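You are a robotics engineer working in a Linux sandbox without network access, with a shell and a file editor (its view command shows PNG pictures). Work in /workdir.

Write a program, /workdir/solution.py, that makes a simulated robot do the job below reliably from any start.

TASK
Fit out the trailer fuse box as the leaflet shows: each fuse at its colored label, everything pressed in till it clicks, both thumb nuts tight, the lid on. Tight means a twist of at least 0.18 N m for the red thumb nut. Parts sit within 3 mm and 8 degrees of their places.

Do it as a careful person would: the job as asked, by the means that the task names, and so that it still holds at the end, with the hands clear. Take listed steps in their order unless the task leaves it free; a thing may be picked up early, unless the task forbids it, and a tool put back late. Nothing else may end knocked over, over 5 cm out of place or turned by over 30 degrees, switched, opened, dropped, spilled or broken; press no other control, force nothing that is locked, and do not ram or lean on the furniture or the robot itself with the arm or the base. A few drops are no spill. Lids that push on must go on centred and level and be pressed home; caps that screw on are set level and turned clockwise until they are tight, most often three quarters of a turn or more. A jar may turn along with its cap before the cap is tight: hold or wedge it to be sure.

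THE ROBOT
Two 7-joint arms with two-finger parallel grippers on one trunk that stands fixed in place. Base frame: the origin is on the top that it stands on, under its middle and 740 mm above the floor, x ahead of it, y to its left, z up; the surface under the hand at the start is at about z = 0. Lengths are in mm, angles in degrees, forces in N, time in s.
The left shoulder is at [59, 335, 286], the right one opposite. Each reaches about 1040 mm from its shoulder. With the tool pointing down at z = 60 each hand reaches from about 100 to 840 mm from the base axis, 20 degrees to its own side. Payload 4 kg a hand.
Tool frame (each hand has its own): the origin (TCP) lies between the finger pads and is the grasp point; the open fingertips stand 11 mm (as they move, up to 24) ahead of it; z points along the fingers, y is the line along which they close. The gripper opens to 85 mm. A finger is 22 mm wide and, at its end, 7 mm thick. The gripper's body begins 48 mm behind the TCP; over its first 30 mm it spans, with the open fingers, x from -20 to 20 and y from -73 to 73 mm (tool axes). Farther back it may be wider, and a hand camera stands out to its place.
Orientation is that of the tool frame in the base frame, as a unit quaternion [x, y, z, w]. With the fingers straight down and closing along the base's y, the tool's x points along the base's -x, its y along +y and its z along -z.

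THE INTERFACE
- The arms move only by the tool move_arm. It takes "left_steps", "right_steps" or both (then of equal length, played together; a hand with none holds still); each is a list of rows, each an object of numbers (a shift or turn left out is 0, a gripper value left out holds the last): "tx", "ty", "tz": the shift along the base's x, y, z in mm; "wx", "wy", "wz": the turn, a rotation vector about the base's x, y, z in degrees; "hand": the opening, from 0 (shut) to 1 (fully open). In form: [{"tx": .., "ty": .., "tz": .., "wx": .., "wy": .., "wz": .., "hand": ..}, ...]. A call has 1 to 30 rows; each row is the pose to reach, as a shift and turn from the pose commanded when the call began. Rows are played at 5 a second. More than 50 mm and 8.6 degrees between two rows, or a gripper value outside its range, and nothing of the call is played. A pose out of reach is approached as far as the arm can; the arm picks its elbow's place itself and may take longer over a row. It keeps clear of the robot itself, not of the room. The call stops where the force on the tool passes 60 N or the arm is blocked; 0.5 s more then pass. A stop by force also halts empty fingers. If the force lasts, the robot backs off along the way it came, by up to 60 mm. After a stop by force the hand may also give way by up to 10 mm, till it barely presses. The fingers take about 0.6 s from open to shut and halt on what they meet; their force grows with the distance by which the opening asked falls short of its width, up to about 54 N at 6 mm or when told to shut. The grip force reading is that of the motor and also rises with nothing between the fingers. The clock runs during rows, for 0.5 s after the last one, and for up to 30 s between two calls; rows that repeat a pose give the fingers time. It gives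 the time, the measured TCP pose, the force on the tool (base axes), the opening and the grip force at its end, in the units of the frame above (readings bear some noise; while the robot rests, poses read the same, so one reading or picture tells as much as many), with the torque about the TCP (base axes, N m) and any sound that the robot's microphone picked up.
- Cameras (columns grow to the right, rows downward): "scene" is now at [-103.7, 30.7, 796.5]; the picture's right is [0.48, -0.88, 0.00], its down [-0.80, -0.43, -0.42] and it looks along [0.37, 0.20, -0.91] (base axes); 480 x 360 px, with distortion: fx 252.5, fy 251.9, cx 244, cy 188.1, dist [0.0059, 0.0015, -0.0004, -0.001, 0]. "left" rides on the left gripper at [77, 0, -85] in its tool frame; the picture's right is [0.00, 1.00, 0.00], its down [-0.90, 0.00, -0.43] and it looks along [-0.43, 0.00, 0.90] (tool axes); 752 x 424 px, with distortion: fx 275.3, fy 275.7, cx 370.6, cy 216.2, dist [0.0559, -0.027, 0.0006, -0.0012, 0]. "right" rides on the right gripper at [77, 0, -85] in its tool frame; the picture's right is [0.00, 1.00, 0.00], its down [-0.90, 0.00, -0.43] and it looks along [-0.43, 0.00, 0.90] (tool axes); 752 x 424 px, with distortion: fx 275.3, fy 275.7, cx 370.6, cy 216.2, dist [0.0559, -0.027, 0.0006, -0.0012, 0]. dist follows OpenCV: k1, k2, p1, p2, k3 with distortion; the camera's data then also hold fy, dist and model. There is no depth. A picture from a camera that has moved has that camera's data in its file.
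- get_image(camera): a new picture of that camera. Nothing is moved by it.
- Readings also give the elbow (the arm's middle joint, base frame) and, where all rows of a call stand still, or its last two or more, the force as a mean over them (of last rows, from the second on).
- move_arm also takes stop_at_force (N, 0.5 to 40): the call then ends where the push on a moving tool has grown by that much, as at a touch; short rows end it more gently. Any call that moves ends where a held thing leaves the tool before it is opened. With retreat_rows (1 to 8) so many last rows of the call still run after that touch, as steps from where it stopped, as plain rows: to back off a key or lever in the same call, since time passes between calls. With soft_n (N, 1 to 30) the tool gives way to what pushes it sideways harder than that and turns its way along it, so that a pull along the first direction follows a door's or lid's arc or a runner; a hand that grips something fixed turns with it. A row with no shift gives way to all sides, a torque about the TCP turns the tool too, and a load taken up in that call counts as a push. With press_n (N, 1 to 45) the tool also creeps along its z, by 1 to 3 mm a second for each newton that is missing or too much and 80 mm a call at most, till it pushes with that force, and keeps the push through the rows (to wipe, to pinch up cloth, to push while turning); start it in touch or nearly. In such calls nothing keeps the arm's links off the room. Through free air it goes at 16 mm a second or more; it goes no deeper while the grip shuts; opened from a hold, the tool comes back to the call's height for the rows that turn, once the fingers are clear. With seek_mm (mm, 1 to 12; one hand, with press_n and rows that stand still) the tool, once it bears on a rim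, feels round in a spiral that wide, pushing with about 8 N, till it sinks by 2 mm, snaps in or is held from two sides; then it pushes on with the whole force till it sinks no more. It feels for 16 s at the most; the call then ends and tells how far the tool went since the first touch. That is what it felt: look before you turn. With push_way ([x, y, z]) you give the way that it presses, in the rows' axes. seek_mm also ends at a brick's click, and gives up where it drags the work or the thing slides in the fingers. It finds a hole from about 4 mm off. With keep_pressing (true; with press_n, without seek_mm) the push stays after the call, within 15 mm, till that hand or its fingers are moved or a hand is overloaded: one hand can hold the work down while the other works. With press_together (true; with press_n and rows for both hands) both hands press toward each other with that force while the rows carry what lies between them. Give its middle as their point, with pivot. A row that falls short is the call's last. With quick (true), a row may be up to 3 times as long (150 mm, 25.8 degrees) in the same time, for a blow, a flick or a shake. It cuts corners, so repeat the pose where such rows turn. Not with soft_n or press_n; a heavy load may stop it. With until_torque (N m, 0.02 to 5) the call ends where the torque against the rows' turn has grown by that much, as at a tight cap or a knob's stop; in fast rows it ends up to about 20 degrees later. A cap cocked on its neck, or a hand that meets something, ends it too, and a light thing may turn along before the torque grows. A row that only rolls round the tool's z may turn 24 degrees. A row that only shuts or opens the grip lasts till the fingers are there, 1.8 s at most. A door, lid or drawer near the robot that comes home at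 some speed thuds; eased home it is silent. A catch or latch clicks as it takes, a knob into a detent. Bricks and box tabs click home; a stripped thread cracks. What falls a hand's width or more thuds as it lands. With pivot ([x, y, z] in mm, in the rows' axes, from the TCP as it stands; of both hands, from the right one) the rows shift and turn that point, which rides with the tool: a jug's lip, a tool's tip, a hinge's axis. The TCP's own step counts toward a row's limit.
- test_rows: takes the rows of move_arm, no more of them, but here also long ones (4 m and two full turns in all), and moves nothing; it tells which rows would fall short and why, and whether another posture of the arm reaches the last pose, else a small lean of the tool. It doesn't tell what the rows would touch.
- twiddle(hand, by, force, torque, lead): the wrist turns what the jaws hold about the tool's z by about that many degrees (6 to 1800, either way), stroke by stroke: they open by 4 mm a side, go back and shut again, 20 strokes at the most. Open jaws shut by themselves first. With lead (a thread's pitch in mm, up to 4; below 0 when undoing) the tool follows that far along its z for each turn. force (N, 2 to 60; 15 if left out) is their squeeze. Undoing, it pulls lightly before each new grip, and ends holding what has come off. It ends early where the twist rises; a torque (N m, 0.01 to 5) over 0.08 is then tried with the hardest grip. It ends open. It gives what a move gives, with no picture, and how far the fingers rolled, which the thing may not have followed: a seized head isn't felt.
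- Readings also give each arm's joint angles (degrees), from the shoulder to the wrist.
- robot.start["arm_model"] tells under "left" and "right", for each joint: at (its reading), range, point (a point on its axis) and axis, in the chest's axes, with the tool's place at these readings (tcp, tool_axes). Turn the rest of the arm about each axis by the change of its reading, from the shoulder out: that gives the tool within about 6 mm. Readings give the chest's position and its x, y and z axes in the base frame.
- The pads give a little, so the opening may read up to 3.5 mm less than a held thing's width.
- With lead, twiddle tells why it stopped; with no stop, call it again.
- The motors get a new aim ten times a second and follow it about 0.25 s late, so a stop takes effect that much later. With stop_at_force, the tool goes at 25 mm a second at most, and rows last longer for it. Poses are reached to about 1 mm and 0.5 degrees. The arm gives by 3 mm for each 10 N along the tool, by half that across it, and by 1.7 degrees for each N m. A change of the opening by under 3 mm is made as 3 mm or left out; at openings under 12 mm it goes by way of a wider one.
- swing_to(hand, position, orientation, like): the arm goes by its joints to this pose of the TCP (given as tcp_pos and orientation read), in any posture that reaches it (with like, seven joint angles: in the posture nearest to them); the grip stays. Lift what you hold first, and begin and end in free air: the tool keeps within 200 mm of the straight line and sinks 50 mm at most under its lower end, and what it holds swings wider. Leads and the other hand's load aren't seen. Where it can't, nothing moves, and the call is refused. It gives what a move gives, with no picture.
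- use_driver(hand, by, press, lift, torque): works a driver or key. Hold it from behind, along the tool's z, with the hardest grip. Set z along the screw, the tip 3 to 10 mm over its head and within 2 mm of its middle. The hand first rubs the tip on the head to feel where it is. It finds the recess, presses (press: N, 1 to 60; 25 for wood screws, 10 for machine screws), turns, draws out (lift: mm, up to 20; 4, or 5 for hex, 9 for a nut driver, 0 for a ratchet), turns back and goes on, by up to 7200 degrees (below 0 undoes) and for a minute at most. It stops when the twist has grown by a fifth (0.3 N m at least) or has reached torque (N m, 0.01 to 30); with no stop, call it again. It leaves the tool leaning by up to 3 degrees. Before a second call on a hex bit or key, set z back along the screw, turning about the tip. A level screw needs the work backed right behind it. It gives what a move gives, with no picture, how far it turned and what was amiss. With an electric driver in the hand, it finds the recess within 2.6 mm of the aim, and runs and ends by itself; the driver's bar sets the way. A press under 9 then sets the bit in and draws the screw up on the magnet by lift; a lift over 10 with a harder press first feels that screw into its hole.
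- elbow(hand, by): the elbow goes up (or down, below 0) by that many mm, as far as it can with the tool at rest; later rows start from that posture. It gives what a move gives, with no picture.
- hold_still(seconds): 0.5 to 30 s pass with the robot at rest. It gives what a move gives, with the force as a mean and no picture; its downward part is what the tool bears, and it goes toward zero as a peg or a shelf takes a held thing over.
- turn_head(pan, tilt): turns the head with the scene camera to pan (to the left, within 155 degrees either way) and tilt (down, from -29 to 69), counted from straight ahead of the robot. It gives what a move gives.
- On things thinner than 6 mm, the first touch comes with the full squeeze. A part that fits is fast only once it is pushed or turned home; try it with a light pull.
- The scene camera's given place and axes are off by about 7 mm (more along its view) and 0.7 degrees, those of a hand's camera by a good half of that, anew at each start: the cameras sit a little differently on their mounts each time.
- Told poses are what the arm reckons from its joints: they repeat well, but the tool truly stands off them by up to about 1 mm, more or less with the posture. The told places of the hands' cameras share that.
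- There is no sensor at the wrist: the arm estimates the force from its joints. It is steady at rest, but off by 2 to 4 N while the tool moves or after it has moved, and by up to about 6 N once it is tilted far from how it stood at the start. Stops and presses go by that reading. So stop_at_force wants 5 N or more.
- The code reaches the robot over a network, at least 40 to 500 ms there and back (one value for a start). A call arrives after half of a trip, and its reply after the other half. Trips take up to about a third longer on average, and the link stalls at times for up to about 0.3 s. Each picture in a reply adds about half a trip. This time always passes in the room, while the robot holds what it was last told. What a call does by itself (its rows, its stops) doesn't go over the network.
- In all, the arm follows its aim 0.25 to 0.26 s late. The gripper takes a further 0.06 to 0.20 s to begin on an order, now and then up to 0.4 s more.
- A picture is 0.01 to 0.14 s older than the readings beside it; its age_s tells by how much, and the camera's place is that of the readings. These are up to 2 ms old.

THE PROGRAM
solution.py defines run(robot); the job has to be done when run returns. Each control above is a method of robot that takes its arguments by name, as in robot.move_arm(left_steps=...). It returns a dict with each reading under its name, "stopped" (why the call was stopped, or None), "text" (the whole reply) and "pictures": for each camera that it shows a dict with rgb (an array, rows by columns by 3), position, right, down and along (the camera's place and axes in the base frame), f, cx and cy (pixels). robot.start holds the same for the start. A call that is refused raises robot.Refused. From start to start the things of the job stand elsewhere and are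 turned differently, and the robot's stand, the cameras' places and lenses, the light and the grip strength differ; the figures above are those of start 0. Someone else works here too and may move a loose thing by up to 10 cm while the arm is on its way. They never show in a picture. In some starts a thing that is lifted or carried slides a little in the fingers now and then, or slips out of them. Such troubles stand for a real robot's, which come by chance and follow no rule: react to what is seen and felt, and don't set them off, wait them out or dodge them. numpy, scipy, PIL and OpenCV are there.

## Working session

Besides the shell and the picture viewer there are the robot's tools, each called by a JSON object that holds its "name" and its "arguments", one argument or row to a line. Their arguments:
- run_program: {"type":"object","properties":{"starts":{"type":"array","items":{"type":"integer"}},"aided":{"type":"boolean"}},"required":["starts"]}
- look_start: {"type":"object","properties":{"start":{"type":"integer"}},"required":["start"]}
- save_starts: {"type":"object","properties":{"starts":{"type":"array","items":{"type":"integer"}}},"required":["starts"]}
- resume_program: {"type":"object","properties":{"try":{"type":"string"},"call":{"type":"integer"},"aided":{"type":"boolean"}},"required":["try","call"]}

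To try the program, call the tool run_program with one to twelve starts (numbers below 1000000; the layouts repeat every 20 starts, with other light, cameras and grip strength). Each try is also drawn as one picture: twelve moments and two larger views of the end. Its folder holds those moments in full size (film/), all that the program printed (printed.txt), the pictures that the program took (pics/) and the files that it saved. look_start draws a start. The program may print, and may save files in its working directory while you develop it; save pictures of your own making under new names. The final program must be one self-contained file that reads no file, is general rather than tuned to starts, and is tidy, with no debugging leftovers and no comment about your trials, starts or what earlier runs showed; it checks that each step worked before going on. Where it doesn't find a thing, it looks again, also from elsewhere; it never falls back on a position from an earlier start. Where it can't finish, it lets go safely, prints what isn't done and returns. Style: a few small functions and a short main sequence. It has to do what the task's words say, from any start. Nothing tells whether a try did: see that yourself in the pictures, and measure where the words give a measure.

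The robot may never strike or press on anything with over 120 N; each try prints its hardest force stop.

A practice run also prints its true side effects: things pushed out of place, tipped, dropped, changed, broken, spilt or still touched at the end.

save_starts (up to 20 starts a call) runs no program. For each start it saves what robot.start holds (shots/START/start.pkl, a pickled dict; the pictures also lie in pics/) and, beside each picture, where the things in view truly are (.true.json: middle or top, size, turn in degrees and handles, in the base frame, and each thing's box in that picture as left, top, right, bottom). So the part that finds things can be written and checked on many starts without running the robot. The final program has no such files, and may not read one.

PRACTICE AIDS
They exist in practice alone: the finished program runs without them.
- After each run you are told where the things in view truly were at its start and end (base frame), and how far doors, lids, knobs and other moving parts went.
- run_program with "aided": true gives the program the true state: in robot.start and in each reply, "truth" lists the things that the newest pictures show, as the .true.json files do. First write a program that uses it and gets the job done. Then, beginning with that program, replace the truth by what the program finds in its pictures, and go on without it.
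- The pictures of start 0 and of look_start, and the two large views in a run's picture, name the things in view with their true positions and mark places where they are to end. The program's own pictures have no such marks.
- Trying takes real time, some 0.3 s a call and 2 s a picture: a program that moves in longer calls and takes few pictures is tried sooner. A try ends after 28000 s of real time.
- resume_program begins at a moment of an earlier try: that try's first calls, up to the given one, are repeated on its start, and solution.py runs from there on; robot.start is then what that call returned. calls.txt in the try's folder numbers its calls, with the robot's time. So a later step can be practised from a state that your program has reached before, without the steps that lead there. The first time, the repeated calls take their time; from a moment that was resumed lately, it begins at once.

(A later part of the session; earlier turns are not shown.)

{"name": "run_program", "arguments": {
  "starts": [1,2,3,4,5,6,7,8,9,10,11,12],
  "aided": true
}}

```text
start 1: the program ran to its end; ended at 228 s after 68 calls; force stops 0; side effects: none; picture: runs/013_start1/film.png
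truly, at the start (base frame, mm): main fuse middle [207.0, -10.0, 29.0], turned 0.0 degrees; green blade fuse middle [260.0, -116.0, 27.0], turned -90.0 degrees; yellow blade fuse middle [305.0, -70.0, 27.0], turned -90.0 degrees; circuit breaker middle [305.0, -162.0, 32.0], turned -90.0 degrees; orange blade fuse middle [252.0, 117.0, 9.0], turned 0.0 degrees; blue blade fuse middle [305.0, -24.0, 27.0], turned -90.0 degrees; red blade fuse middle [260.0, -24.0, 27.0], turned -90.0 degrees; orange blade fuse middle [392.0, 140.0, 5.0], turned 152.0 degrees; yellow blade fuse middle [260.0, -70.0, 27.0], turned -90.0 degrees; green blade fuse middle [305.0, -116.0, 27.0], turned -90.0 degrees; circuit breaker middle [260.0, -162.0, 32.0], turned -90.0 degrees; plug-in relay middle [320.0, -240.0, 14.0], turned 127.0 degrees; turn signal flasher middle [151.0, -185.0, 14.0], turned -76.0 degrees; plug-in relay middle [129.0, 74.0, 14.0], turned -33.0 degrees; plug-in relay middle [302.0, 87.0, 18.0], turned 87.0 degrees; red thumb nut middle [207.0, -100.0, 32.0], turned -90.0 degrees
truly, at the end (base frame, mm): main fuse middle [207.0, -10.0, 29.0], turned 0.0 degrees; green blade fuse middle [260.0, -116.0, 27.0], turned -90.0 degrees; yellow blade fuse middle [305.0, -70.0, 27.0], turned -90.0 degrees; circuit breaker middle [305.0, -162.0, 32.0], turned -90.0 degrees; orange blade fuse middle [252.0, 117.0, 9.0], turned 0.0 degrees; blue blade fuse middle [305.0, -24.0, 27.0], turned -90.0 degrees; red blade fuse middle [260.0, -24.0, 27.0], turned -90.0 degrees; orange blade fuse middle [392.0, 140.0, 5.0], turned 152.0 degrees; yellow blade fuse middle [260.0, -70.0, 27.0], turned -90.0 degrees; green blade fuse middle [305.0, -116.0, 27.0], turned -90.0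 degrees; circuit breaker middle [260.0, -162.0, 32.0], turned -90.0 degrees; plug-in relay middle [320.0, -240.0, 14.0], turned 127.0 degrees; turn signal flasher middle [151.0, -185.0, 14.0], turned -76.0 degrees; plug-in relay middle [129.0, 74.0, 14.0], turned -33.0 degrees; plug-in relay middle [302.0, 87.0, 18.0], turned 87.0 degrees; red thumb nut middle [207.0, -100.0, 32.0], turned -90.0 degrees

start 2: the program did not end by itself; ended at 117 s after 31 calls; force stops 0; side effects: none; picture: runs/013_start2/film.png
truly, at the start (base frame, mm): main fuse middle [307.0, -10.0, 29.0], turned 0.0 degrees; green blade fuse middle [360.0, -116.0, 27.0], turned -90.0 degrees; yellow blade fuse middle [405.0, -70.0, 27.0], turned -90.0 degrees; circuit breaker middle [405.0, -162.0, 32.0], turned -90.0 degrees; orange blade fuse middle [360.0, 22.0, 27.0], turned -90.0 degrees; blue blade fuse middle [614.0, -24.0, 5.0], turned 122.0 degrees; red blade fuse middle [360.0, -24.0, 27.0], turned -90.0 degrees; orange blade fuse middle [485.0, 188.0, 5.0], turned -98.0 degrees; yellow blade fuse middle [360.0, -70.0, 27.0], turned -90.0 degrees; green blade fuse middle [405.0, -116.0, 27.0], turned -90.0 degrees; circuit breaker middle [360.0, -162.0, 32.0], turned -90.0 degrees; plug-in relay middle [543.0, 3.0, 14.0], turned 127.0 degrees; turn signal flasher middle [251.0, -86.0, 14.0], turned -69.0 degrees; plug-in relay middle [356.0, 97.0, 18.0], turned 88.0 degrees; plug-in relay middle [340.0, -222.0, 14.0], turned -52.0 degrees; red thumb nut middle [307.0, -100.0, 32.0], turned -90.0 degrees
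truly, at the end (base frame, mm): main fuse middle [307.0, -10.0, 29.0], turned 0.0 degrees; green blade fuse middle [360.0, -116.0, 27.0], turned -90.0 degrees; yellow blade fuse middle [405.0, -70.0, 27.0], turned -90.0 degrees; circuit breaker middle [405.0, -162.0, 32.0], turned -90.0 degrees; orange blade fuse middle [360.0, 22.0, 27.0], turned -90.0 degrees; blue blade fuse middle [614.0, -24.0, 5.0], turned 122.0 degrees; red blade fuse middle [360.0, -24.0, 27.0], turned -90.0 degrees; orange blade fuse middle [485.0, 188.0, 5.0], turned -98.0 degrees; yellow blade fuse middle [360.0, -70.0, 27.0], turned -90.0 degrees; green blade fuse middle [405.0, -116.0, 27.0], turned -90.0 degrees; circuit breaker middle [360.0, -162.0, 32.0], turned -90.0 degrees; plug-in relay middle [543.0, 3.0, 14.0], turned 127.0 degrees; turn signal flasher middle [251.0, -86.0, 14.0], turned -69.0 degrees; plug-in relay middle [356.0, 97.0, 18.0], turned 88.0 degrees; plug-in relay middle [340.0, -222.0, 14.0], turned -52.0 degrees; red thumb nut middle [307.0, -100.0, 32.0], turned -90.0 degrees

start 3: the program ran to its end; ended at 224 s after 72 calls; force stops 0; side effects: none; picture: runs/013_start3/film.png
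truly, at the start (base frame, mm): main fuse middle [307.0, -10.0, 29.0], turned 0.0 degrees; green blade fuse middle [360.0, -116.0, 27.0], turned -90.0 degrees; yellow blade fuse middle [405.0, -70.0, 27.0], turned -90.0 degrees; circuit breaker middle [405.0, -162.0, 32.0], turned -90.0 degrees; orange blade fuse middle [389.0, 77.0, 7.0], turned 43.0 degrees; blue blade fuse middle [462.0, -45.0, 20.0], turned 90.0 degrees; red blade fuse middle [360.0, -24.0, 27.0], turned -90.0 degrees; orange blade fuse middle [487.0, 141.0, 5.0], turned 67.0 degrees; yellow blade fuse middle [360.0, -70.0, 27.0], turned -90.0 degrees; green blade fuse middle [640.0, -43.0, 5.0], turned 15.0 degrees; circuit breaker middle [360.0, -162.0, 32.0], turned -90.0 degrees; plug-in relay middle [254.0, -66.0, 14.0], turned 66.0 degrees; turn signal flasher middle [214.0, 47.0, 14.0], turned 115.0 degrees; plug-in relay middle [397.0, -243.0, 14.0], turned -29.0 degrees; plug-in relay middle [303.0, 89.0, 18.0], turned -93.0 degrees; red thumb nut middle [307.0, -100.0, 32.0], turned -90.0 degrees
truly, at the end (base frame, mm): main fuse middle [307.0, -10.0, 29.0], turned 0.0 degrees; green blade fuse middle [360.0, -116.0, 27.0], turned -90.0 degrees; yellow blade fuse middle [405.0, -70.0, 27.0], turned -90.0 degrees; circuit breaker middle [405.0, -162.0, 32.0], turned -90.0 degrees; orange blade fuse middle [389.0, 77.0, 7.0], turned 43.0 degrees; blue blade fuse middle [462.0, -45.0, 20.0], turned 90.0 degrees; red blade fuse middle [360.0, -24.0, 27.0], turned -90.0 degrees; orange blade fuse middle [487.0, 141.0, 5.0], turned 67.0 degrees; yellow blade fuse middle [360.0, -70.0, 27.0], turned -90.0 degrees; green blade fuse middle [640.0, -43.0, 5.0], turned 15.0 degrees;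 circuit breaker middle [360.0, -162.0, 32.0], turned -90.0 degrees; plug-in relay middle [254.0, -66.0, 14.0], turned 66.0 degrees; turn signal flasher middle [214.0, 47.0, 14.0], turned 115.0 degrees; plug-in relay middle [397.0, -243.0, 14.0], turned -29.0 degrees; plug-in relay middle [303.0, 89.0, 18.0], turned -93.0 degrees; red thumb nut middle [307.0, -100.0, 32.0], turned -90.0 degrees

start 4: the program ran to its end; ended at 226 s after 69 calls; force stops 0; side effects: none; picture: runs/013_start4/film.png
truly, at the start (base frame, mm): main fuse middle [206.0, -21.0, 29.0], turned -2.0 degrees; green blade fuse middle [255.0, -129.0, 27.0], turned -92.0 degrees; yellow blade fuse middle [301.0, -85.0, 27.0], turned -92.0 degrees; circuit breaker middle [298.0, -177.0, 32.0], turned -92.0 degrees; orange blade fuse middle [260.0, 9.0, 27.0], turned -92.0 degrees; blue blade fuse middle [303.0, -39.0, 27.0], turned -92.0 degrees; red blade fuse middle [258.0, -37.0, 27.0], turned -92.0 degrees; orange blade fuse middle [250.0, 87.0, 9.0], turned -58.0 degrees; yellow blade fuse middle [256.0, -83.0, 27.0], turned -92.0 degrees; green blade fuse middle [299.0, -131.0, 27.0], turned -92.0 degrees; circuit breaker middle [253.0, -175.0, 32.0], turned -92.0 degrees; plug-in relay middle [437.0, -171.0, 14.0], turned 174.0 degrees; turn signal flasher middle [338.0, 69.0, 14.0], turned 180.0 degrees; plug-in relay middle [118.0, 51.0, 14.0], turned 119.0 degrees; plug-in relay middle [126.0, 101.0, 14.0], turned 75.0 degrees; red thumb nut middle [202.0, -111.0, 32.0], turned -92.0 degrees
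truly, at the end (base frame, mm): main fuse middle [206.0, -21.0, 29.0], turned -2.0 degrees; green blade fuse middle [255.0, -129.0, 27.0], turned -92.0 degrees; yellow blade fuse middle [301.0, -85.0, 27.0], turned -92.0 degrees; circuit breaker middle [298.0, -177.0, 32.0], turned -92.0 degrees; orange blade fuse middle [260.0, 9.0, 27.0], turned -92.0 degrees; blue blade fuse middle [303.0, -39.0, 27.0], turned -92.0 degrees; red blade fuse middle [258.0, -37.0, 27.0], turned -92.0 degrees; orange blade fuse middle [250.0, 87.0, 9.0], turned -58.0 degrees; yellow blade fuse middle [256.0, -83.0, 27.0], turned -92.0 degrees; green blade fuse middle [299.0, -131.0, 27.0], turned -92.0 degrees; circuit breaker middle [253.0, -175.0, 32.0], turned -92.0 degrees; plug-in relay middle [437.0, -171.0, 14.0], turned 174.0 degrees; turn signal flasher middle [338.0, 69.0, 14.0], turned 180.0 degrees; plug-in relay middle [118.0, 51.0, 14.0], turned 119.0 degrees; plug-in relay middle [126.0, 101.0, 14.0], turned 75.0 degrees; red thumb nut middle [202.0, -111.0, 32.0], turned -92.0 degrees

start 5: the program ran to its end; ended at 250 s after 76 calls; force stops 0; side effects: none; picture: runs/013_start5/film.png
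truly, at the start (base frame, mm): main fuse middle [307.0, -60.0, 29.0], turned 0.0 degrees; green blade fuse middle [360.0, -166.0, 27.0], turned -90.0 degrees; yellow blade fuse middle [405.0, -120.0, 27.0], turned -90.0 degrees; circuit breaker middle [405.0, -212.0, 32.0], turned -90.0 degrees; orange blade fuse middle [364.0, 92.0, 12.0], turned -74.0 degrees; blue blade fuse middle [463.0, -27.0, 21.0], turned 97.0 degrees; red blade fuse middle [360.0, -74.0, 27.0], turned -90.0 degrees; orange blade fuse middle [434.0, 45.0, 9.0], turned -163.0 degrees; yellow blade fuse middle [360.0, -120.0, 27.0], turned -90.0 degrees; green blade fuse middle [610.0, -138.0, 5.0], turned 154.0 degrees; circuit breaker middle [360.0, -212.0, 32.0], turned -90.0 degrees; plug-in relay middle [443.0, -276.0, 14.0], turned 22.0 degrees; turn signal flasher middle [237.0, -155.0, 14.0], turned 62.0 degrees; plug-in relay middle [467.0, 215.0, 14.0], turned -61.0 degrees; plug-in relay middle [444.0, 126.0, 17.0], turned 0.0 degrees; red thumb nut middle [307.0, -150.0, 32.0], turned -90.0 degrees
truly, at the end (base frame, mm): main fuse middle [307.0, -60.0, 29.0], turned 0.0 degrees; green blade fuse middle [360.0, -166.0, 27.0], turned -90.0 degrees; yellow blade fuse middle [405.0, -120.0, 27.0], turned -90.0 degrees; circuit breaker middle [405.0, -212.0, 32.0], turned -90.0 degrees; orange blade fuse middle [364.0, 92.0, 12.0], turned -74.0 degrees; blue blade fuse middle [463.0, -27.0, 21.0], turned 97.0 degrees; red blade fuse middle [360.0, -74.0, 27.0], turned -90.0 degrees; orange blade fuse middle [434.0, 45.0, 9.0], turned -163.0 degrees; yellow blade fuse middle [360.0, -120.0, 27.0], turned -90.0 degrees; green blade fuse middle [610.0, -138.0, 5.0], turned 154.0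 degrees; circuit breaker middle [360.0, -212.0, 32.0], turned -90.0 degrees; plug-in relay middle [443.0, -276.0, 14.0], turned 22.0 degrees; turn signal flasher middle [237.0, -155.0, 14.0], turned 62.0 degrees; plug-in relay middle [467.0, 215.0, 14.0], turned -61.0 degrees; plug-in relay middle [444.0, 126.0, 17.0], turned 0.0 degrees; red thumb nut middle [307.0, -150.0, 32.0], turned -90.0 degrees

start 6: the program ran to its end; ended at 241 s after 74 calls; force stops 0; side effects: none; picture: runs/013_start6/film.png
truly, at the start (base frame, mm): main fuse middle [307.0, -10.0, 29.0], turned 0.0 degrees; green blade fuse middle [360.0, -116.0, 27.0], turned -90.0 degrees; yellow blade fuse middle [405.0, -70.0, 27.0], turned -90.0 degrees; circuit breaker middle [405.0, -162.0, 32.0], turned -90.0 degrees; orange blade fuse middle [367.0, 70.0, 5.0], turned -2.0 degrees; blue blade fuse middle [582.0, 21.0, 5.0], turned -52.0 degrees; red blade fuse middle [360.0, -24.0, 27.0], turned -90.0 degrees; orange blade fuse middle [489.0, 82.0, 5.0], turned -26.0 degrees; yellow blade fuse middle [360.0, -70.0, 27.0], turned -90.0 degrees; green blade fuse middle [405.0, -116.0, 27.0], turned -90.0 degrees; circuit breaker middle [360.0, -162.0, 32.0], turned -90.0 degrees; plug-in relay middle [240.0, 71.0, 14.0], turned 56.0 degrees; turn signal flasher middle [549.0, -62.0, 14.0], turned 145.0 degrees; plug-in relay middle [469.0, 265.0, 14.0], turned -177.0 degrees; plug-in relay middle [382.0, -242.0, 14.0], turned 89.0 degrees; red thumb nut middle [307.0, -100.0, 32.0], turned -90.0 degrees
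truly, at the end (base frame, mm): main fuse middle [307.0, -10.0, 29.0], turned 0.0 degrees; green blade fuse middle [360.0, -116.0, 27.0], turned -90.0 degrees; yellow blade fuse middle [405.0, -70.0, 27.0], turned -90.0 degrees; circuit breaker middle [405.0, -162.0, 32.0], turned -90.0 degrees; orange blade fuse middle [367.0, 70.0, 5.0], turned -2.0 degrees; blue blade fuse middle [582.0, 21.0, 5.0], turned -52.0 degrees; red blade fuse middle [360.0, -24.0, 27.0], turned -90.0 degrees; orange blade fuse middle [489.0, 82.0, 5.0], turned -26.0 degrees; yellow blade fuse middle [360.0, -70.0, 27.0], turned -90.0 degrees; green blade fuse middle [405.0, -116.0, 27.0], turned -90.0 degrees; circuit breaker middle [360.0, -162.0, 32.0], turned -90.0 degrees; plug-in relay middle [240.0, 71.0, 14.0], turned 56.0 degrees; turn signal flasher middle [549.0, -62.0, 14.0], turned 145.0 degrees; plug-in relay middle [469.0, 265.0, 14.0], turned -177.0 degrees; plug-in relay middle [382.0, -242.0, 14.0], turned 89.0 degrees; red thumb nut middle [307.0, -100.0, 32.0], turned -90.0 degrees

start 7: the program ran to its end; ended at 230 s after 68 calls; force stops 0; side effects: none; picture: runs/013_start7/film.png
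truly, at the start (base frame, mm): main fuse middle [307.0, -10.0, 29.0], turned 0.0 degrees; green blade fuse middle [360.0, -116.0, 27.0], turned -90.0 degrees; yellow blade fuse middle [405.0, -70.0, 27.0], turned -90.0 degrees; circuit breaker middle [405.0, -162.0, 32.0], turned -90.0 degrees; orange blade fuse middle [392.0, 78.0, 7.0], turned -93.0 degrees; blue blade fuse middle [405.0, -24.0, 27.0], turned -90.0 degrees; red blade fuse middle [360.0, -24.0, 27.0], turned -90.0 degrees; orange blade fuse middle [488.0, 80.0, 5.0], turned -107.0 degrees; yellow blade fuse middle [360.0, -70.0, 27.0], turned -90.0 degrees; green blade fuse middle [405.0, -116.0, 27.0], turned -90.0 degrees; circuit breaker middle [360.0, -162.0, 32.0], turned -90.0 degrees; plug-in relay middle [311.0, -216.0, 14.0], turned 13.0 degrees; turn signal flasher middle [541.0, -92.0, 14.0], turned -12.0 degrees; plug-in relay middle [351.0, 140.0, 18.0], turned -51.0 degrees; plug-in relay middle [247.0, -82.0, 14.0], turned 6.0 degrees; red thumb nut middle [307.0, -100.0, 32.0], turned -90.0 degrees
truly, at the end (base frame, mm): main fuse middle [307.0, -10.0, 29.0], turned 0.0 degrees; green blade fuse middle [360.0, -116.0, 27.0], turned -90.0 degrees; yellow blade fuse middle [405.0, -70.0, 27.0], turned -90.0 degrees; circuit breaker middle [405.0, -162.0, 32.0], turned -90.0 degrees; orange blade fuse middle [392.0, 78.0, 7.0], turned -93.0 degrees; blue blade fuse middle [405.0, -24.0, 27.0], turned -90.0 degrees; red blade fuse middle [360.0, -24.0, 27.0], turned -90.0 degrees; orange blade fuse middle [488.0, 80.0, 5.0], turned -107.0 degrees; yellow blade fuse middle [360.0, -70.0, 27.0], turned -90.0 degrees; green blade fuse middle [405.0, -116.0, 27.0], turned -90.0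 degrees; circuit breaker middle [360.0, -162.0, 32.0], turned -90.0 degrees; plug-in relay middle [311.0, -216.0, 14.0], turned 13.0 degrees; turn signal flasher middle [541.0, -92.0, 14.0], turned -12.0 degrees; plug-in relay middle [351.0, 140.0, 18.0], turned -51.0 degrees; plug-in relay middle [247.0, -82.0, 14.0], turned 6.0 degrees; red thumb nut middle [307.0, -100.0, 32.0], turned -90.0 degrees

start 8: the program ran to its end; ended at 285 s after 76 calls; force stops 0; side effects: none; picture: runs/013_start8/film.png
truly, at the start (base frame, mm): main fuse middle [212.0, -395.0, 29.0], turned 17.0 degrees; green blade fuse middle [293.0, -480.0, 27.0], turned -73.0 degrees; yellow blade fuse middle [370.0, -393.0, 19.0], turned -73.0 degrees; circuit breaker middle [350.0, -511.0, 32.0], turned -73.0 degrees; orange blade fuse middle [341.0, -235.0, 5.0], turned 88.0 degrees; blue blade fuse middle [523.0, -358.0, 5.0], turned 132.0 degrees; red blade fuse middle [267.0, -392.0, 27.0], turned -73.0 degrees; orange blade fuse middle [500.0, -225.0, 5.0], turned 64.0 degrees; yellow blade fuse middle [280.0, -436.0, 27.0], turned -73.0 degrees; green blade fuse middle [337.0, -467.0, 27.0], turned -73.0 degrees; circuit breaker middle [307.0, -524.0, 32.0], turned -73.0 degrees; plug-in relay middle [448.0, -448.0, 14.0], turned -148.0 degrees; turn signal flasher middle [422.0, -571.0, 15.0], turned -117.0 degrees; plug-in relay middle [468.0, -217.0, 14.0], turned -34.0 degrees; plug-in relay middle [452.0, -82.0, 14.0], turned -153.0 degrees; red thumb nut middle [238.0, -481.0, 32.0], turned -73.0 degrees
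truly, at the end (base frame, mm): main fuse middle [212.0, -395.0, 29.0], turned 17.0 degrees; green blade fuse middle [293.0, -480.0, 27.0], turned -73.0 degrees; yellow blade fuse middle [370.0, -393.0, 19.0], turned -73.0 degrees; circuit breaker middle [350.0, -511.0, 32.0], turned -73.0 degrees; orange blade fuse middle [341.0, -235.0, 5.0], turned 88.0 degrees; blue blade fuse middle [523.0, -358.0, 5.0], turned 132.0 degrees; red blade fuse middle [267.0, -392.0, 27.0], turned -73.0 degrees; orange blade fuse middle [500.0, -225.0, 5.0], turned 64.0 degrees; yellow blade fuse middle [280.0, -436.0, 27.0], turned -73.0 degrees; green blade fuse middle [337.0, -467.0, 27.0], turned -73.0 degrees; circuit breaker middle [307.0, -524.0, 32.0], turned -73.0 degrees; plug-in relay middle [448.0, -448.0, 14.0], turned -148.0 degrees; turn signal flasher middle [422.0, -571.0, 15.0], turned -117.0 degrees; plug-in relay middle [468.0, -217.0, 14.0], turned -34.0 degrees; plug-in relay middle [452.0, -82.0, 14.0], turned -153.0 degrees; red thumb nut middle [238.0, -481.0, 32.0], turned -73.0 degrees

start 9: the program ran to its end; ended at 250 s after 74 calls; force stops 0; side effects: none; picture: runs/013_start9/film.png
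truly, at the start (base frame, mm): main fuse middle [307.0, -410.0, 29.0], turned 0.0 degrees; green blade fuse middle [360.0, -516.0, 27.0], turned -90.0 degrees; yellow blade fuse middle [405.0, -470.0, 27.0], turned -90.0 degrees; circuit breaker middle [405.0, -562.0, 32.0], turned -90.0 degrees; orange blade fuse middle [360.0, -378.0, 27.0], turned -90.0 degrees; blue blade fuse middle [538.0, -392.0, 5.0], turned 174.0 degrees; red blade fuse middle [360.0, -424.0, 27.0], turned -90.0 degrees; orange blade fuse middle [410.0, -328.0, 6.0], turned -144.0 degrees; yellow blade fuse middle [360.0, -470.0, 27.0], turned -90.0 degrees; green blade fuse middle [459.0, -492.0, 19.0], turned 90.0 degrees; circuit breaker middle [360.0, -562.0, 32.0], turned -90.0 degrees; plug-in relay middle [246.0, -598.0, 14.0], turned 146.0 degrees; turn signal flasher middle [212.0, -432.0, 14.0], turned 7.0 degrees; plug-in relay middle [230.0, -157.0, 14.0], turned -109.0 degrees; plug-in relay middle [317.0, -658.0, 14.0], turned -139.0 degrees; red thumb nut middle [307.0, -500.0, 32.0], turned -90.0 degrees
truly, at the end (base frame, mm): main fuse middle [307.0, -410.0, 29.0], turned 0.0 degrees; green blade fuse middle [360.0, -516.0, 27.0], turned -90.0 degrees; yellow blade fuse middle [405.0, -470.0, 27.0], turned -90.0 degrees; circuit breaker middle [405.0, -562.0, 32.0], turned -90.0 degrees; orange blade fuse middle [360.0, -378.0, 27.0], turned -90.0 degrees; blue blade fuse middle [538.0, -392.0, 5.0], turned 174.0 degrees; red blade fuse middle [360.0, -424.0, 27.0], turned -90.0 degrees; orange blade fuse middle [410.0, -328.0, 6.0], turned -144.0 degrees; yellow blade fuse middle [360.0, -470.0, 27.0], turned -90.0 degrees; green blade fuse middle [459.0, -492.0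, 19.0], turned 90.0 degrees; circuit breaker middle [360.0, -562.0, 32.0], turned -90.0 degrees; plug-in relay middle [246.0, -598.0, 14.0], turned 146.0 degrees; turn signal flasher middle [212.0, -432.0, 14.0], turned 7.0 degrees; plug-in relay middle [230.0, -157.0, 14.0], turned -109.0 degrees; plug-in relay middle [317.0, -658.0, 14.0], turned -139.0 degrees; red thumb nut middle [307.0, -500.0, 32.0], turned -90.0 degrees

start 10: the program did not end by itself; ended at 123 s after 31 calls; force stops 0; side effects: none; picture: runs/013_start10/film.png
truly, at the start (base frame, mm): main fuse middle [316.0, -89.0, 29.0], turned 0.0 degrees; green blade fuse middle [369.0, -195.0, 27.0], turned -90.0 degrees; yellow blade fuse middle [470.0, -170.0, 19.0], turned 90.0 degrees; circuit breaker middle [414.0, -241.0, 32.0], turned -90.0 degrees; orange blade fuse middle [369.0, -57.0, 27.0], turned -90.0 degrees; blue blade fuse middle [414.0, -103.0, 27.0], turned -90.0 degrees; red blade fuse middle [369.0, -103.0, 27.0], turned -90.0 degrees; orange blade fuse middle [414.0, -57.0, 27.0], turned -90.0 degrees; yellow blade fuse middle [369.0, -149.0, 27.0], turned -90.0 degrees; green blade fuse middle [414.0, -195.0, 27.0], turned -90.0 degrees; circuit breaker middle [369.0, -241.0, 32.0], turned -90.0 degrees; plug-in relay middle [252.0, 20.0, 16.0], turned -90.0 degrees; turn signal flasher middle [166.0, -70.0, 14.0], turned -151.0 degrees; plug-in relay middle [385.0, 68.0, 18.0], turned 0.0 degrees; plug-in relay middle [176.0, -148.0, 14.0], turned -111.0 degrees; red thumb nut middle [316.0, -179.0, 32.0], turned -90.0 degrees
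truly, at the end (base frame, mm): main fuse middle [316.0, -89.0, 29.0], turned 0.0 degrees; green blade fuse middle [369.0, -195.0, 27.0], turned -90.0 degrees; yellow blade fuse middle [470.0, -170.0, 19.0], turned 90.0 degrees; circuit breaker middle [414.0, -241.0, 32.0], turned -90.0 degrees; orange blade fuse middle [369.0, -57.0, 27.0], turned -90.0 degrees; blue blade fuse middle [414.0, -103.0, 27.0], turned -90.0 degrees; red blade fuse middle [369.0, -103.0, 27.0], turned -90.0 degrees; orange blade fuse middle [414.0, -57.0, 27.0], turned -90.0 degrees; yellow blade fuse middle [369.0, -149.0, 27.0], turned -90.0 degrees; green blade fuse middle [414.0, -195.0, 27.0], turned -90.0 degrees; circuit breaker middle [369.0, -241.0, 32.0], turned -90.0 degrees; plug-in relay middle [252.0, 20.0, 16.0], turned -90.0 degrees; turn signal flasher middle [166.0, -70.0, 14.0], turned -151.0 degrees; plug-in relay middle [385.0, 68.0, 18.0], turned 0.0 degrees; plug-in relay middle [176.0, -148.0, 14.0], turned -111.0 degrees; red thumb nut middle [316.0, -179.0, 32.0], turned -90.0 degrees

start 11: the program ran to its end; ended at 226 s after 64 calls; force stops 0; side effects: none; picture: runs/013_start11/film.png
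truly, at the start (base frame, mm): main fuse middle [307.0, -10.0, 29.0], turned 0.0 degrees; green blade fuse middle [360.0, -116.0, 27.0], turned -90.0 degrees; yellow blade fuse middle [605.0, 2.0, 5.0], turned 42.0 degrees; circuit breaker middle [405.0, -162.0, 32.0], turned -90.0 degrees; orange blade fuse middle [360.0, 22.0, 27.0], turned -90.0 degrees; blue blade fuse middle [405.0, -24.0, 27.0], turned -90.0 degrees; red blade fuse middle [360.0, -24.0, 27.0], turned -90.0 degrees; orange blade fuse middle [396.0, 91.0, 9.0], turned 89.0 degrees; yellow blade fuse middle [360.0, -70.0, 27.0], turned -90.0 degrees; green blade fuse middle [405.0, -116.0, 27.0], turned -90.0 degrees; circuit breaker middle [360.0, -162.0, 32.0], turned -90.0 degrees; plug-in relay middle [290.0, 145.0, 19.0], turned 90.0 degrees; turn signal flasher middle [339.0, -239.0, 14.0], turned 173.0 degrees; plug-in relay middle [452.0, 213.0, 14.0], turned -156.0 degrees; plug-in relay middle [462.0, -219.0, 14.0], turned -51.0 degrees; red thumb nut middle [307.0, -100.0, 32.0], turned -90.0 degrees
truly, at the end (base frame, mm): main fuse middle [307.0, -10.0, 29.0], turned 0.0 degrees; green blade fuse middle [360.0, -116.0, 27.0], turned -90.0 degrees; yellow blade fuse middle [605.0, 2.0, 5.0], turned 42.0 degrees; circuit breaker middle [405.0, -162.0, 32.0], turned -90.0 degrees; orange blade fuse middle [360.0, 22.0, 27.0], turned -90.0 degrees; blue blade fuse middle [405.0, -24.0, 27.0], turned -90.0 degrees; red blade fuse middle [360.0, -24.0, 27.0], turned -90.0 degrees; orange blade fuse middle [396.0, 91.0, 9.0], turned 89.0 degrees; yellow blade fuse middle [360.0, -70.0, 27.0], turned -90.0 degrees; green blade fuse middle [405.0, -116.0, 27.0], turned -90.0 degrees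; circuit breaker middle [360.0, -162.0, 32.0], turned -90.0 degrees; plug-in relay middle [290.0, 145.0, 19.0], turned 90.0 degrees; turn signal flasher middle [339.0, -239.0, 14.0], turned 173.0 degrees; plug-in relay middle [452.0, 213.0, 14.0], turned -156.0 degrees; plug-in relay middle [462.0, -219.0, 14.0], turned -51.0 degrees; red thumb nut middle [307.0, -100.0, 32.0], turned -90.0 degrees

start 12: the program ran to its end; ended at 228 s after 64 calls; force stops 0; side effects: none; picture: runs/013_start12/film.png
truly, at the start (base frame, mm): main fuse middle [278.0, -372.0, 29.0], turned 12.0 degrees; green blade fuse middle [351.0, -465.0, 27.0], turned -78.0 degrees; yellow blade fuse middle [386.0, -411.0, 27.0], turned -78.0 degrees; circuit breaker middle [405.0, -501.0, 32.0], turned -78.0 degrees; orange blade fuse middle [323.0, -330.0, 27.0], turned -78.0 degrees; blue blade fuse middle [377.0, -366.0, 27.0], turned -78.0 degrees; red blade fuse middle [333.0, -375.0, 27.0], turned -78.0 degrees; orange blade fuse middle [460.0, -236.0, 5.0], turned -58.0 degrees; yellow blade fuse middle [342.0, -420.0, 27.0], turned -78.0 degrees; green blade fuse middle [395.0, -456.0, 27.0], turned -78.0 degrees; circuit breaker middle [361.0, -510.0, 32.0], turned -78.0 degrees; plug-in relay middle [334.0, -214.0, 18.0], turned -93.0 degrees; turn signal flasher middle [353.0, -577.0, 14.0], turned -86.0 degrees; plug-in relay middle [257.0, -530.0, 14.0], turned -2.0 degrees; plug-in relay middle [494.0, -110.0, 14.0], turned -102.0 degrees; red thumb nut middle [296.0, -460.0, 32.0], turned -78.0 degrees
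truly, at the end (base frame, mm): main fuse middle [278.0, -372.0, 29.0], turned 12.0 degrees; green blade fuse middle [351.0, -465.0, 27.0], turned -78.0 degrees; yellow blade fuse middle [386.0, -411.0, 27.0], turned -78.0 degrees; circuit breaker middle [405.0, -501.0, 32.0], turned -78.0 degrees; orange blade fuse middle [323.0, -330.0, 27.0], turned -78.0 degrees; blue blade fuse middle [377.0, -366.0, 27.0], turned -78.0 degrees; red blade fuse middle [333.0, -375.0, 27.0], turned -78.0 degrees; orange blade fuse middle [460.0, -236.0, 5.0], turned -58.0 degrees; yellow blade fuse middle [342.0, -420.0, 27.0], turned -78.0 degrees; green blade fuse middle [395.0, -456.0, 27.0], turned -78.0 degrees; circuit breaker middle [361.0, -510.0, 32.0], turned -78.0 degrees; plug-in relay middle [334.0, -214.0, 18.0], turned -93.0 degrees; turn signal flasher middle [353.0, -577.0, 14.0], turned -86.0 degrees; plug-in relay middle [257.0, -530.0, 14.0], turned -2.0 degrees; plug-in relay middle [494.0, -110.0, 14.0], turned -102.0 degrees; red thumb nut middle [296.0, -460.0, 32.0], turned -78.0 degrees
```

```bash
cd /workdir; for d in runs/013*; do echo -n "$d "; grep -v '^  [lr]' $d/log.txt | grep -v '^plug\|^rack\|blade\|^turn\|^\[' | cut -c1-150; done
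```

```text
runs/013_start1 left (250.2,270.4,0.0 y0.0) [-2.1, -3.05, -6.54, -0.1, 0.18, -0.05]
right (248.5,271.1,0.2 y0.2) [1.74, 0.82, -6.36, -0.33, 0.28, -0.25]
lid [237.5 555.5   0. ]
wall 489.86585211753845
runs/013_start10 left (298.4,220.1,0.0 y-0.1) [2.57, 4.23, -1.18, 0.03, 0.1, 0.31]
right (298.4,220.4,0.0 y0.3) [-1.32, -1.9, 2.77, 0.01, 0.11, 0.06]
runs/013_start11 left (349.4,270.7,-0.0 y0.0) [-2.82, 3.12, -4.63, 0.28, 0.04, 0.36]
right (349.0,271.6,-0.0 y0.1) [0.74, 0.93, 0.9, -0.06, 0.39, 0.06]
TROUBLE there is no free way for the arm
lid [274.3 596.2   0. ]
wall 483.98064661026
runs/013_start12 left (349.7,-29.9,0.0 y0.1) [1.8, -3.58, 2.2, -0.17, 0.01, 0.35]
right (349.5,-29.9,-0.0 y-0.0) [0.47, 3.42, -9.36, -0.03, -0.33, -0.33]
lid [305.7 341.    0. ]
wall 477.34525632858276
runs/013_start2 left (349.7,270.2,0.0 y0.1) [-2.69, -0.13, 2.27, 0.04, -0.1, 0.03]
right (349.9,270.7,0.0 y0.1) [2.01, 3.23, 7.15, -0.22, 0.36, -0.26]
runs/013_start3 left (349.7,270.8,0.0 y0.1) [-0.23, -0.29, 4.37, -0.11, 0.25, -0.77]
right (350.0,269.3,-0.0 y0.0) [2.82, 0.12, 4.28, 0.09, -0.04, 0.1]
TROUBLE there is no free way for the arm
lid [368.8 627.9   0. ]
wall 495.5491909980774
runs/013_start4 left (249.1,270.6,-0.0 y-0.0) [4.53, 3.89, -3.79, 0.21, -0.06, -0.3]
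right (249.0,270.3,-0.0 y0.1) [-0.31, -0.66, 1.29, -0.29, 0.83, -0.48]
lid [185.7 635.    0. ]
wall 491.5899519920349
runs/013_start5 left (349.4,220.5,-0.0 y0.0) [-1.73, -0.91, -0.16, -0.01, 0.19, 0.21]
right (349.7,220.8,-0.0 y0.2) [-1.43, 0.45, -0.38, -0.23, 0.15, 0.35]
lid [378.7 543.8   0. ]
wall 502.713684797287
runs/013_start6 left (349.3,270.8,0.1 y0.1) [1.4, 4.38, -1.16, 0.05, 0.31, -0.01]
right (348.1,270.6,0.0 y0.2) [0.42, 1.19, -1.16, -0.57, -0.1, 0.31]
lid [435.9 618.9   0. ]
wall 498.93290853500366
runs/013_start7 left (349.1,270.4,-0.0 y0.0) [-1.59, 0.07, -1.06, -0.11, 0.11, 0.07]
right (347.8,270.5,0.0 y0.2) [-2.51, 1.85, 1.39, -0.35, 0.45, -0.01]
lid [315.9 551.6   0. ]
wall 480.5341897010803
runs/013_start8 left (349.9,-30.9,0.0 y-0.0) [7.53, -0.89, -0.74, -0.13, 0.28, 0.26]
right (348.2,-31.7,-0.0 y0.2) [2.98, -0.39, 4.21, 0.09, -0.34, -0.33]
lid [375.9 294.9   0. ]
wall 522.4511504173279
runs/013_start9 left (348.6,-129.1,0.0 y0.0) [2.48, 4.7, 1.09, -0.04, 0.13, -0.32]
right (349.8,-130.0,-0.1 y0.2) [-1.96, 2.48, -5.51, 0.22, -0.01, 0.22]
lid [347.2 205.3   0. ]
wall 504.9026892185211
```

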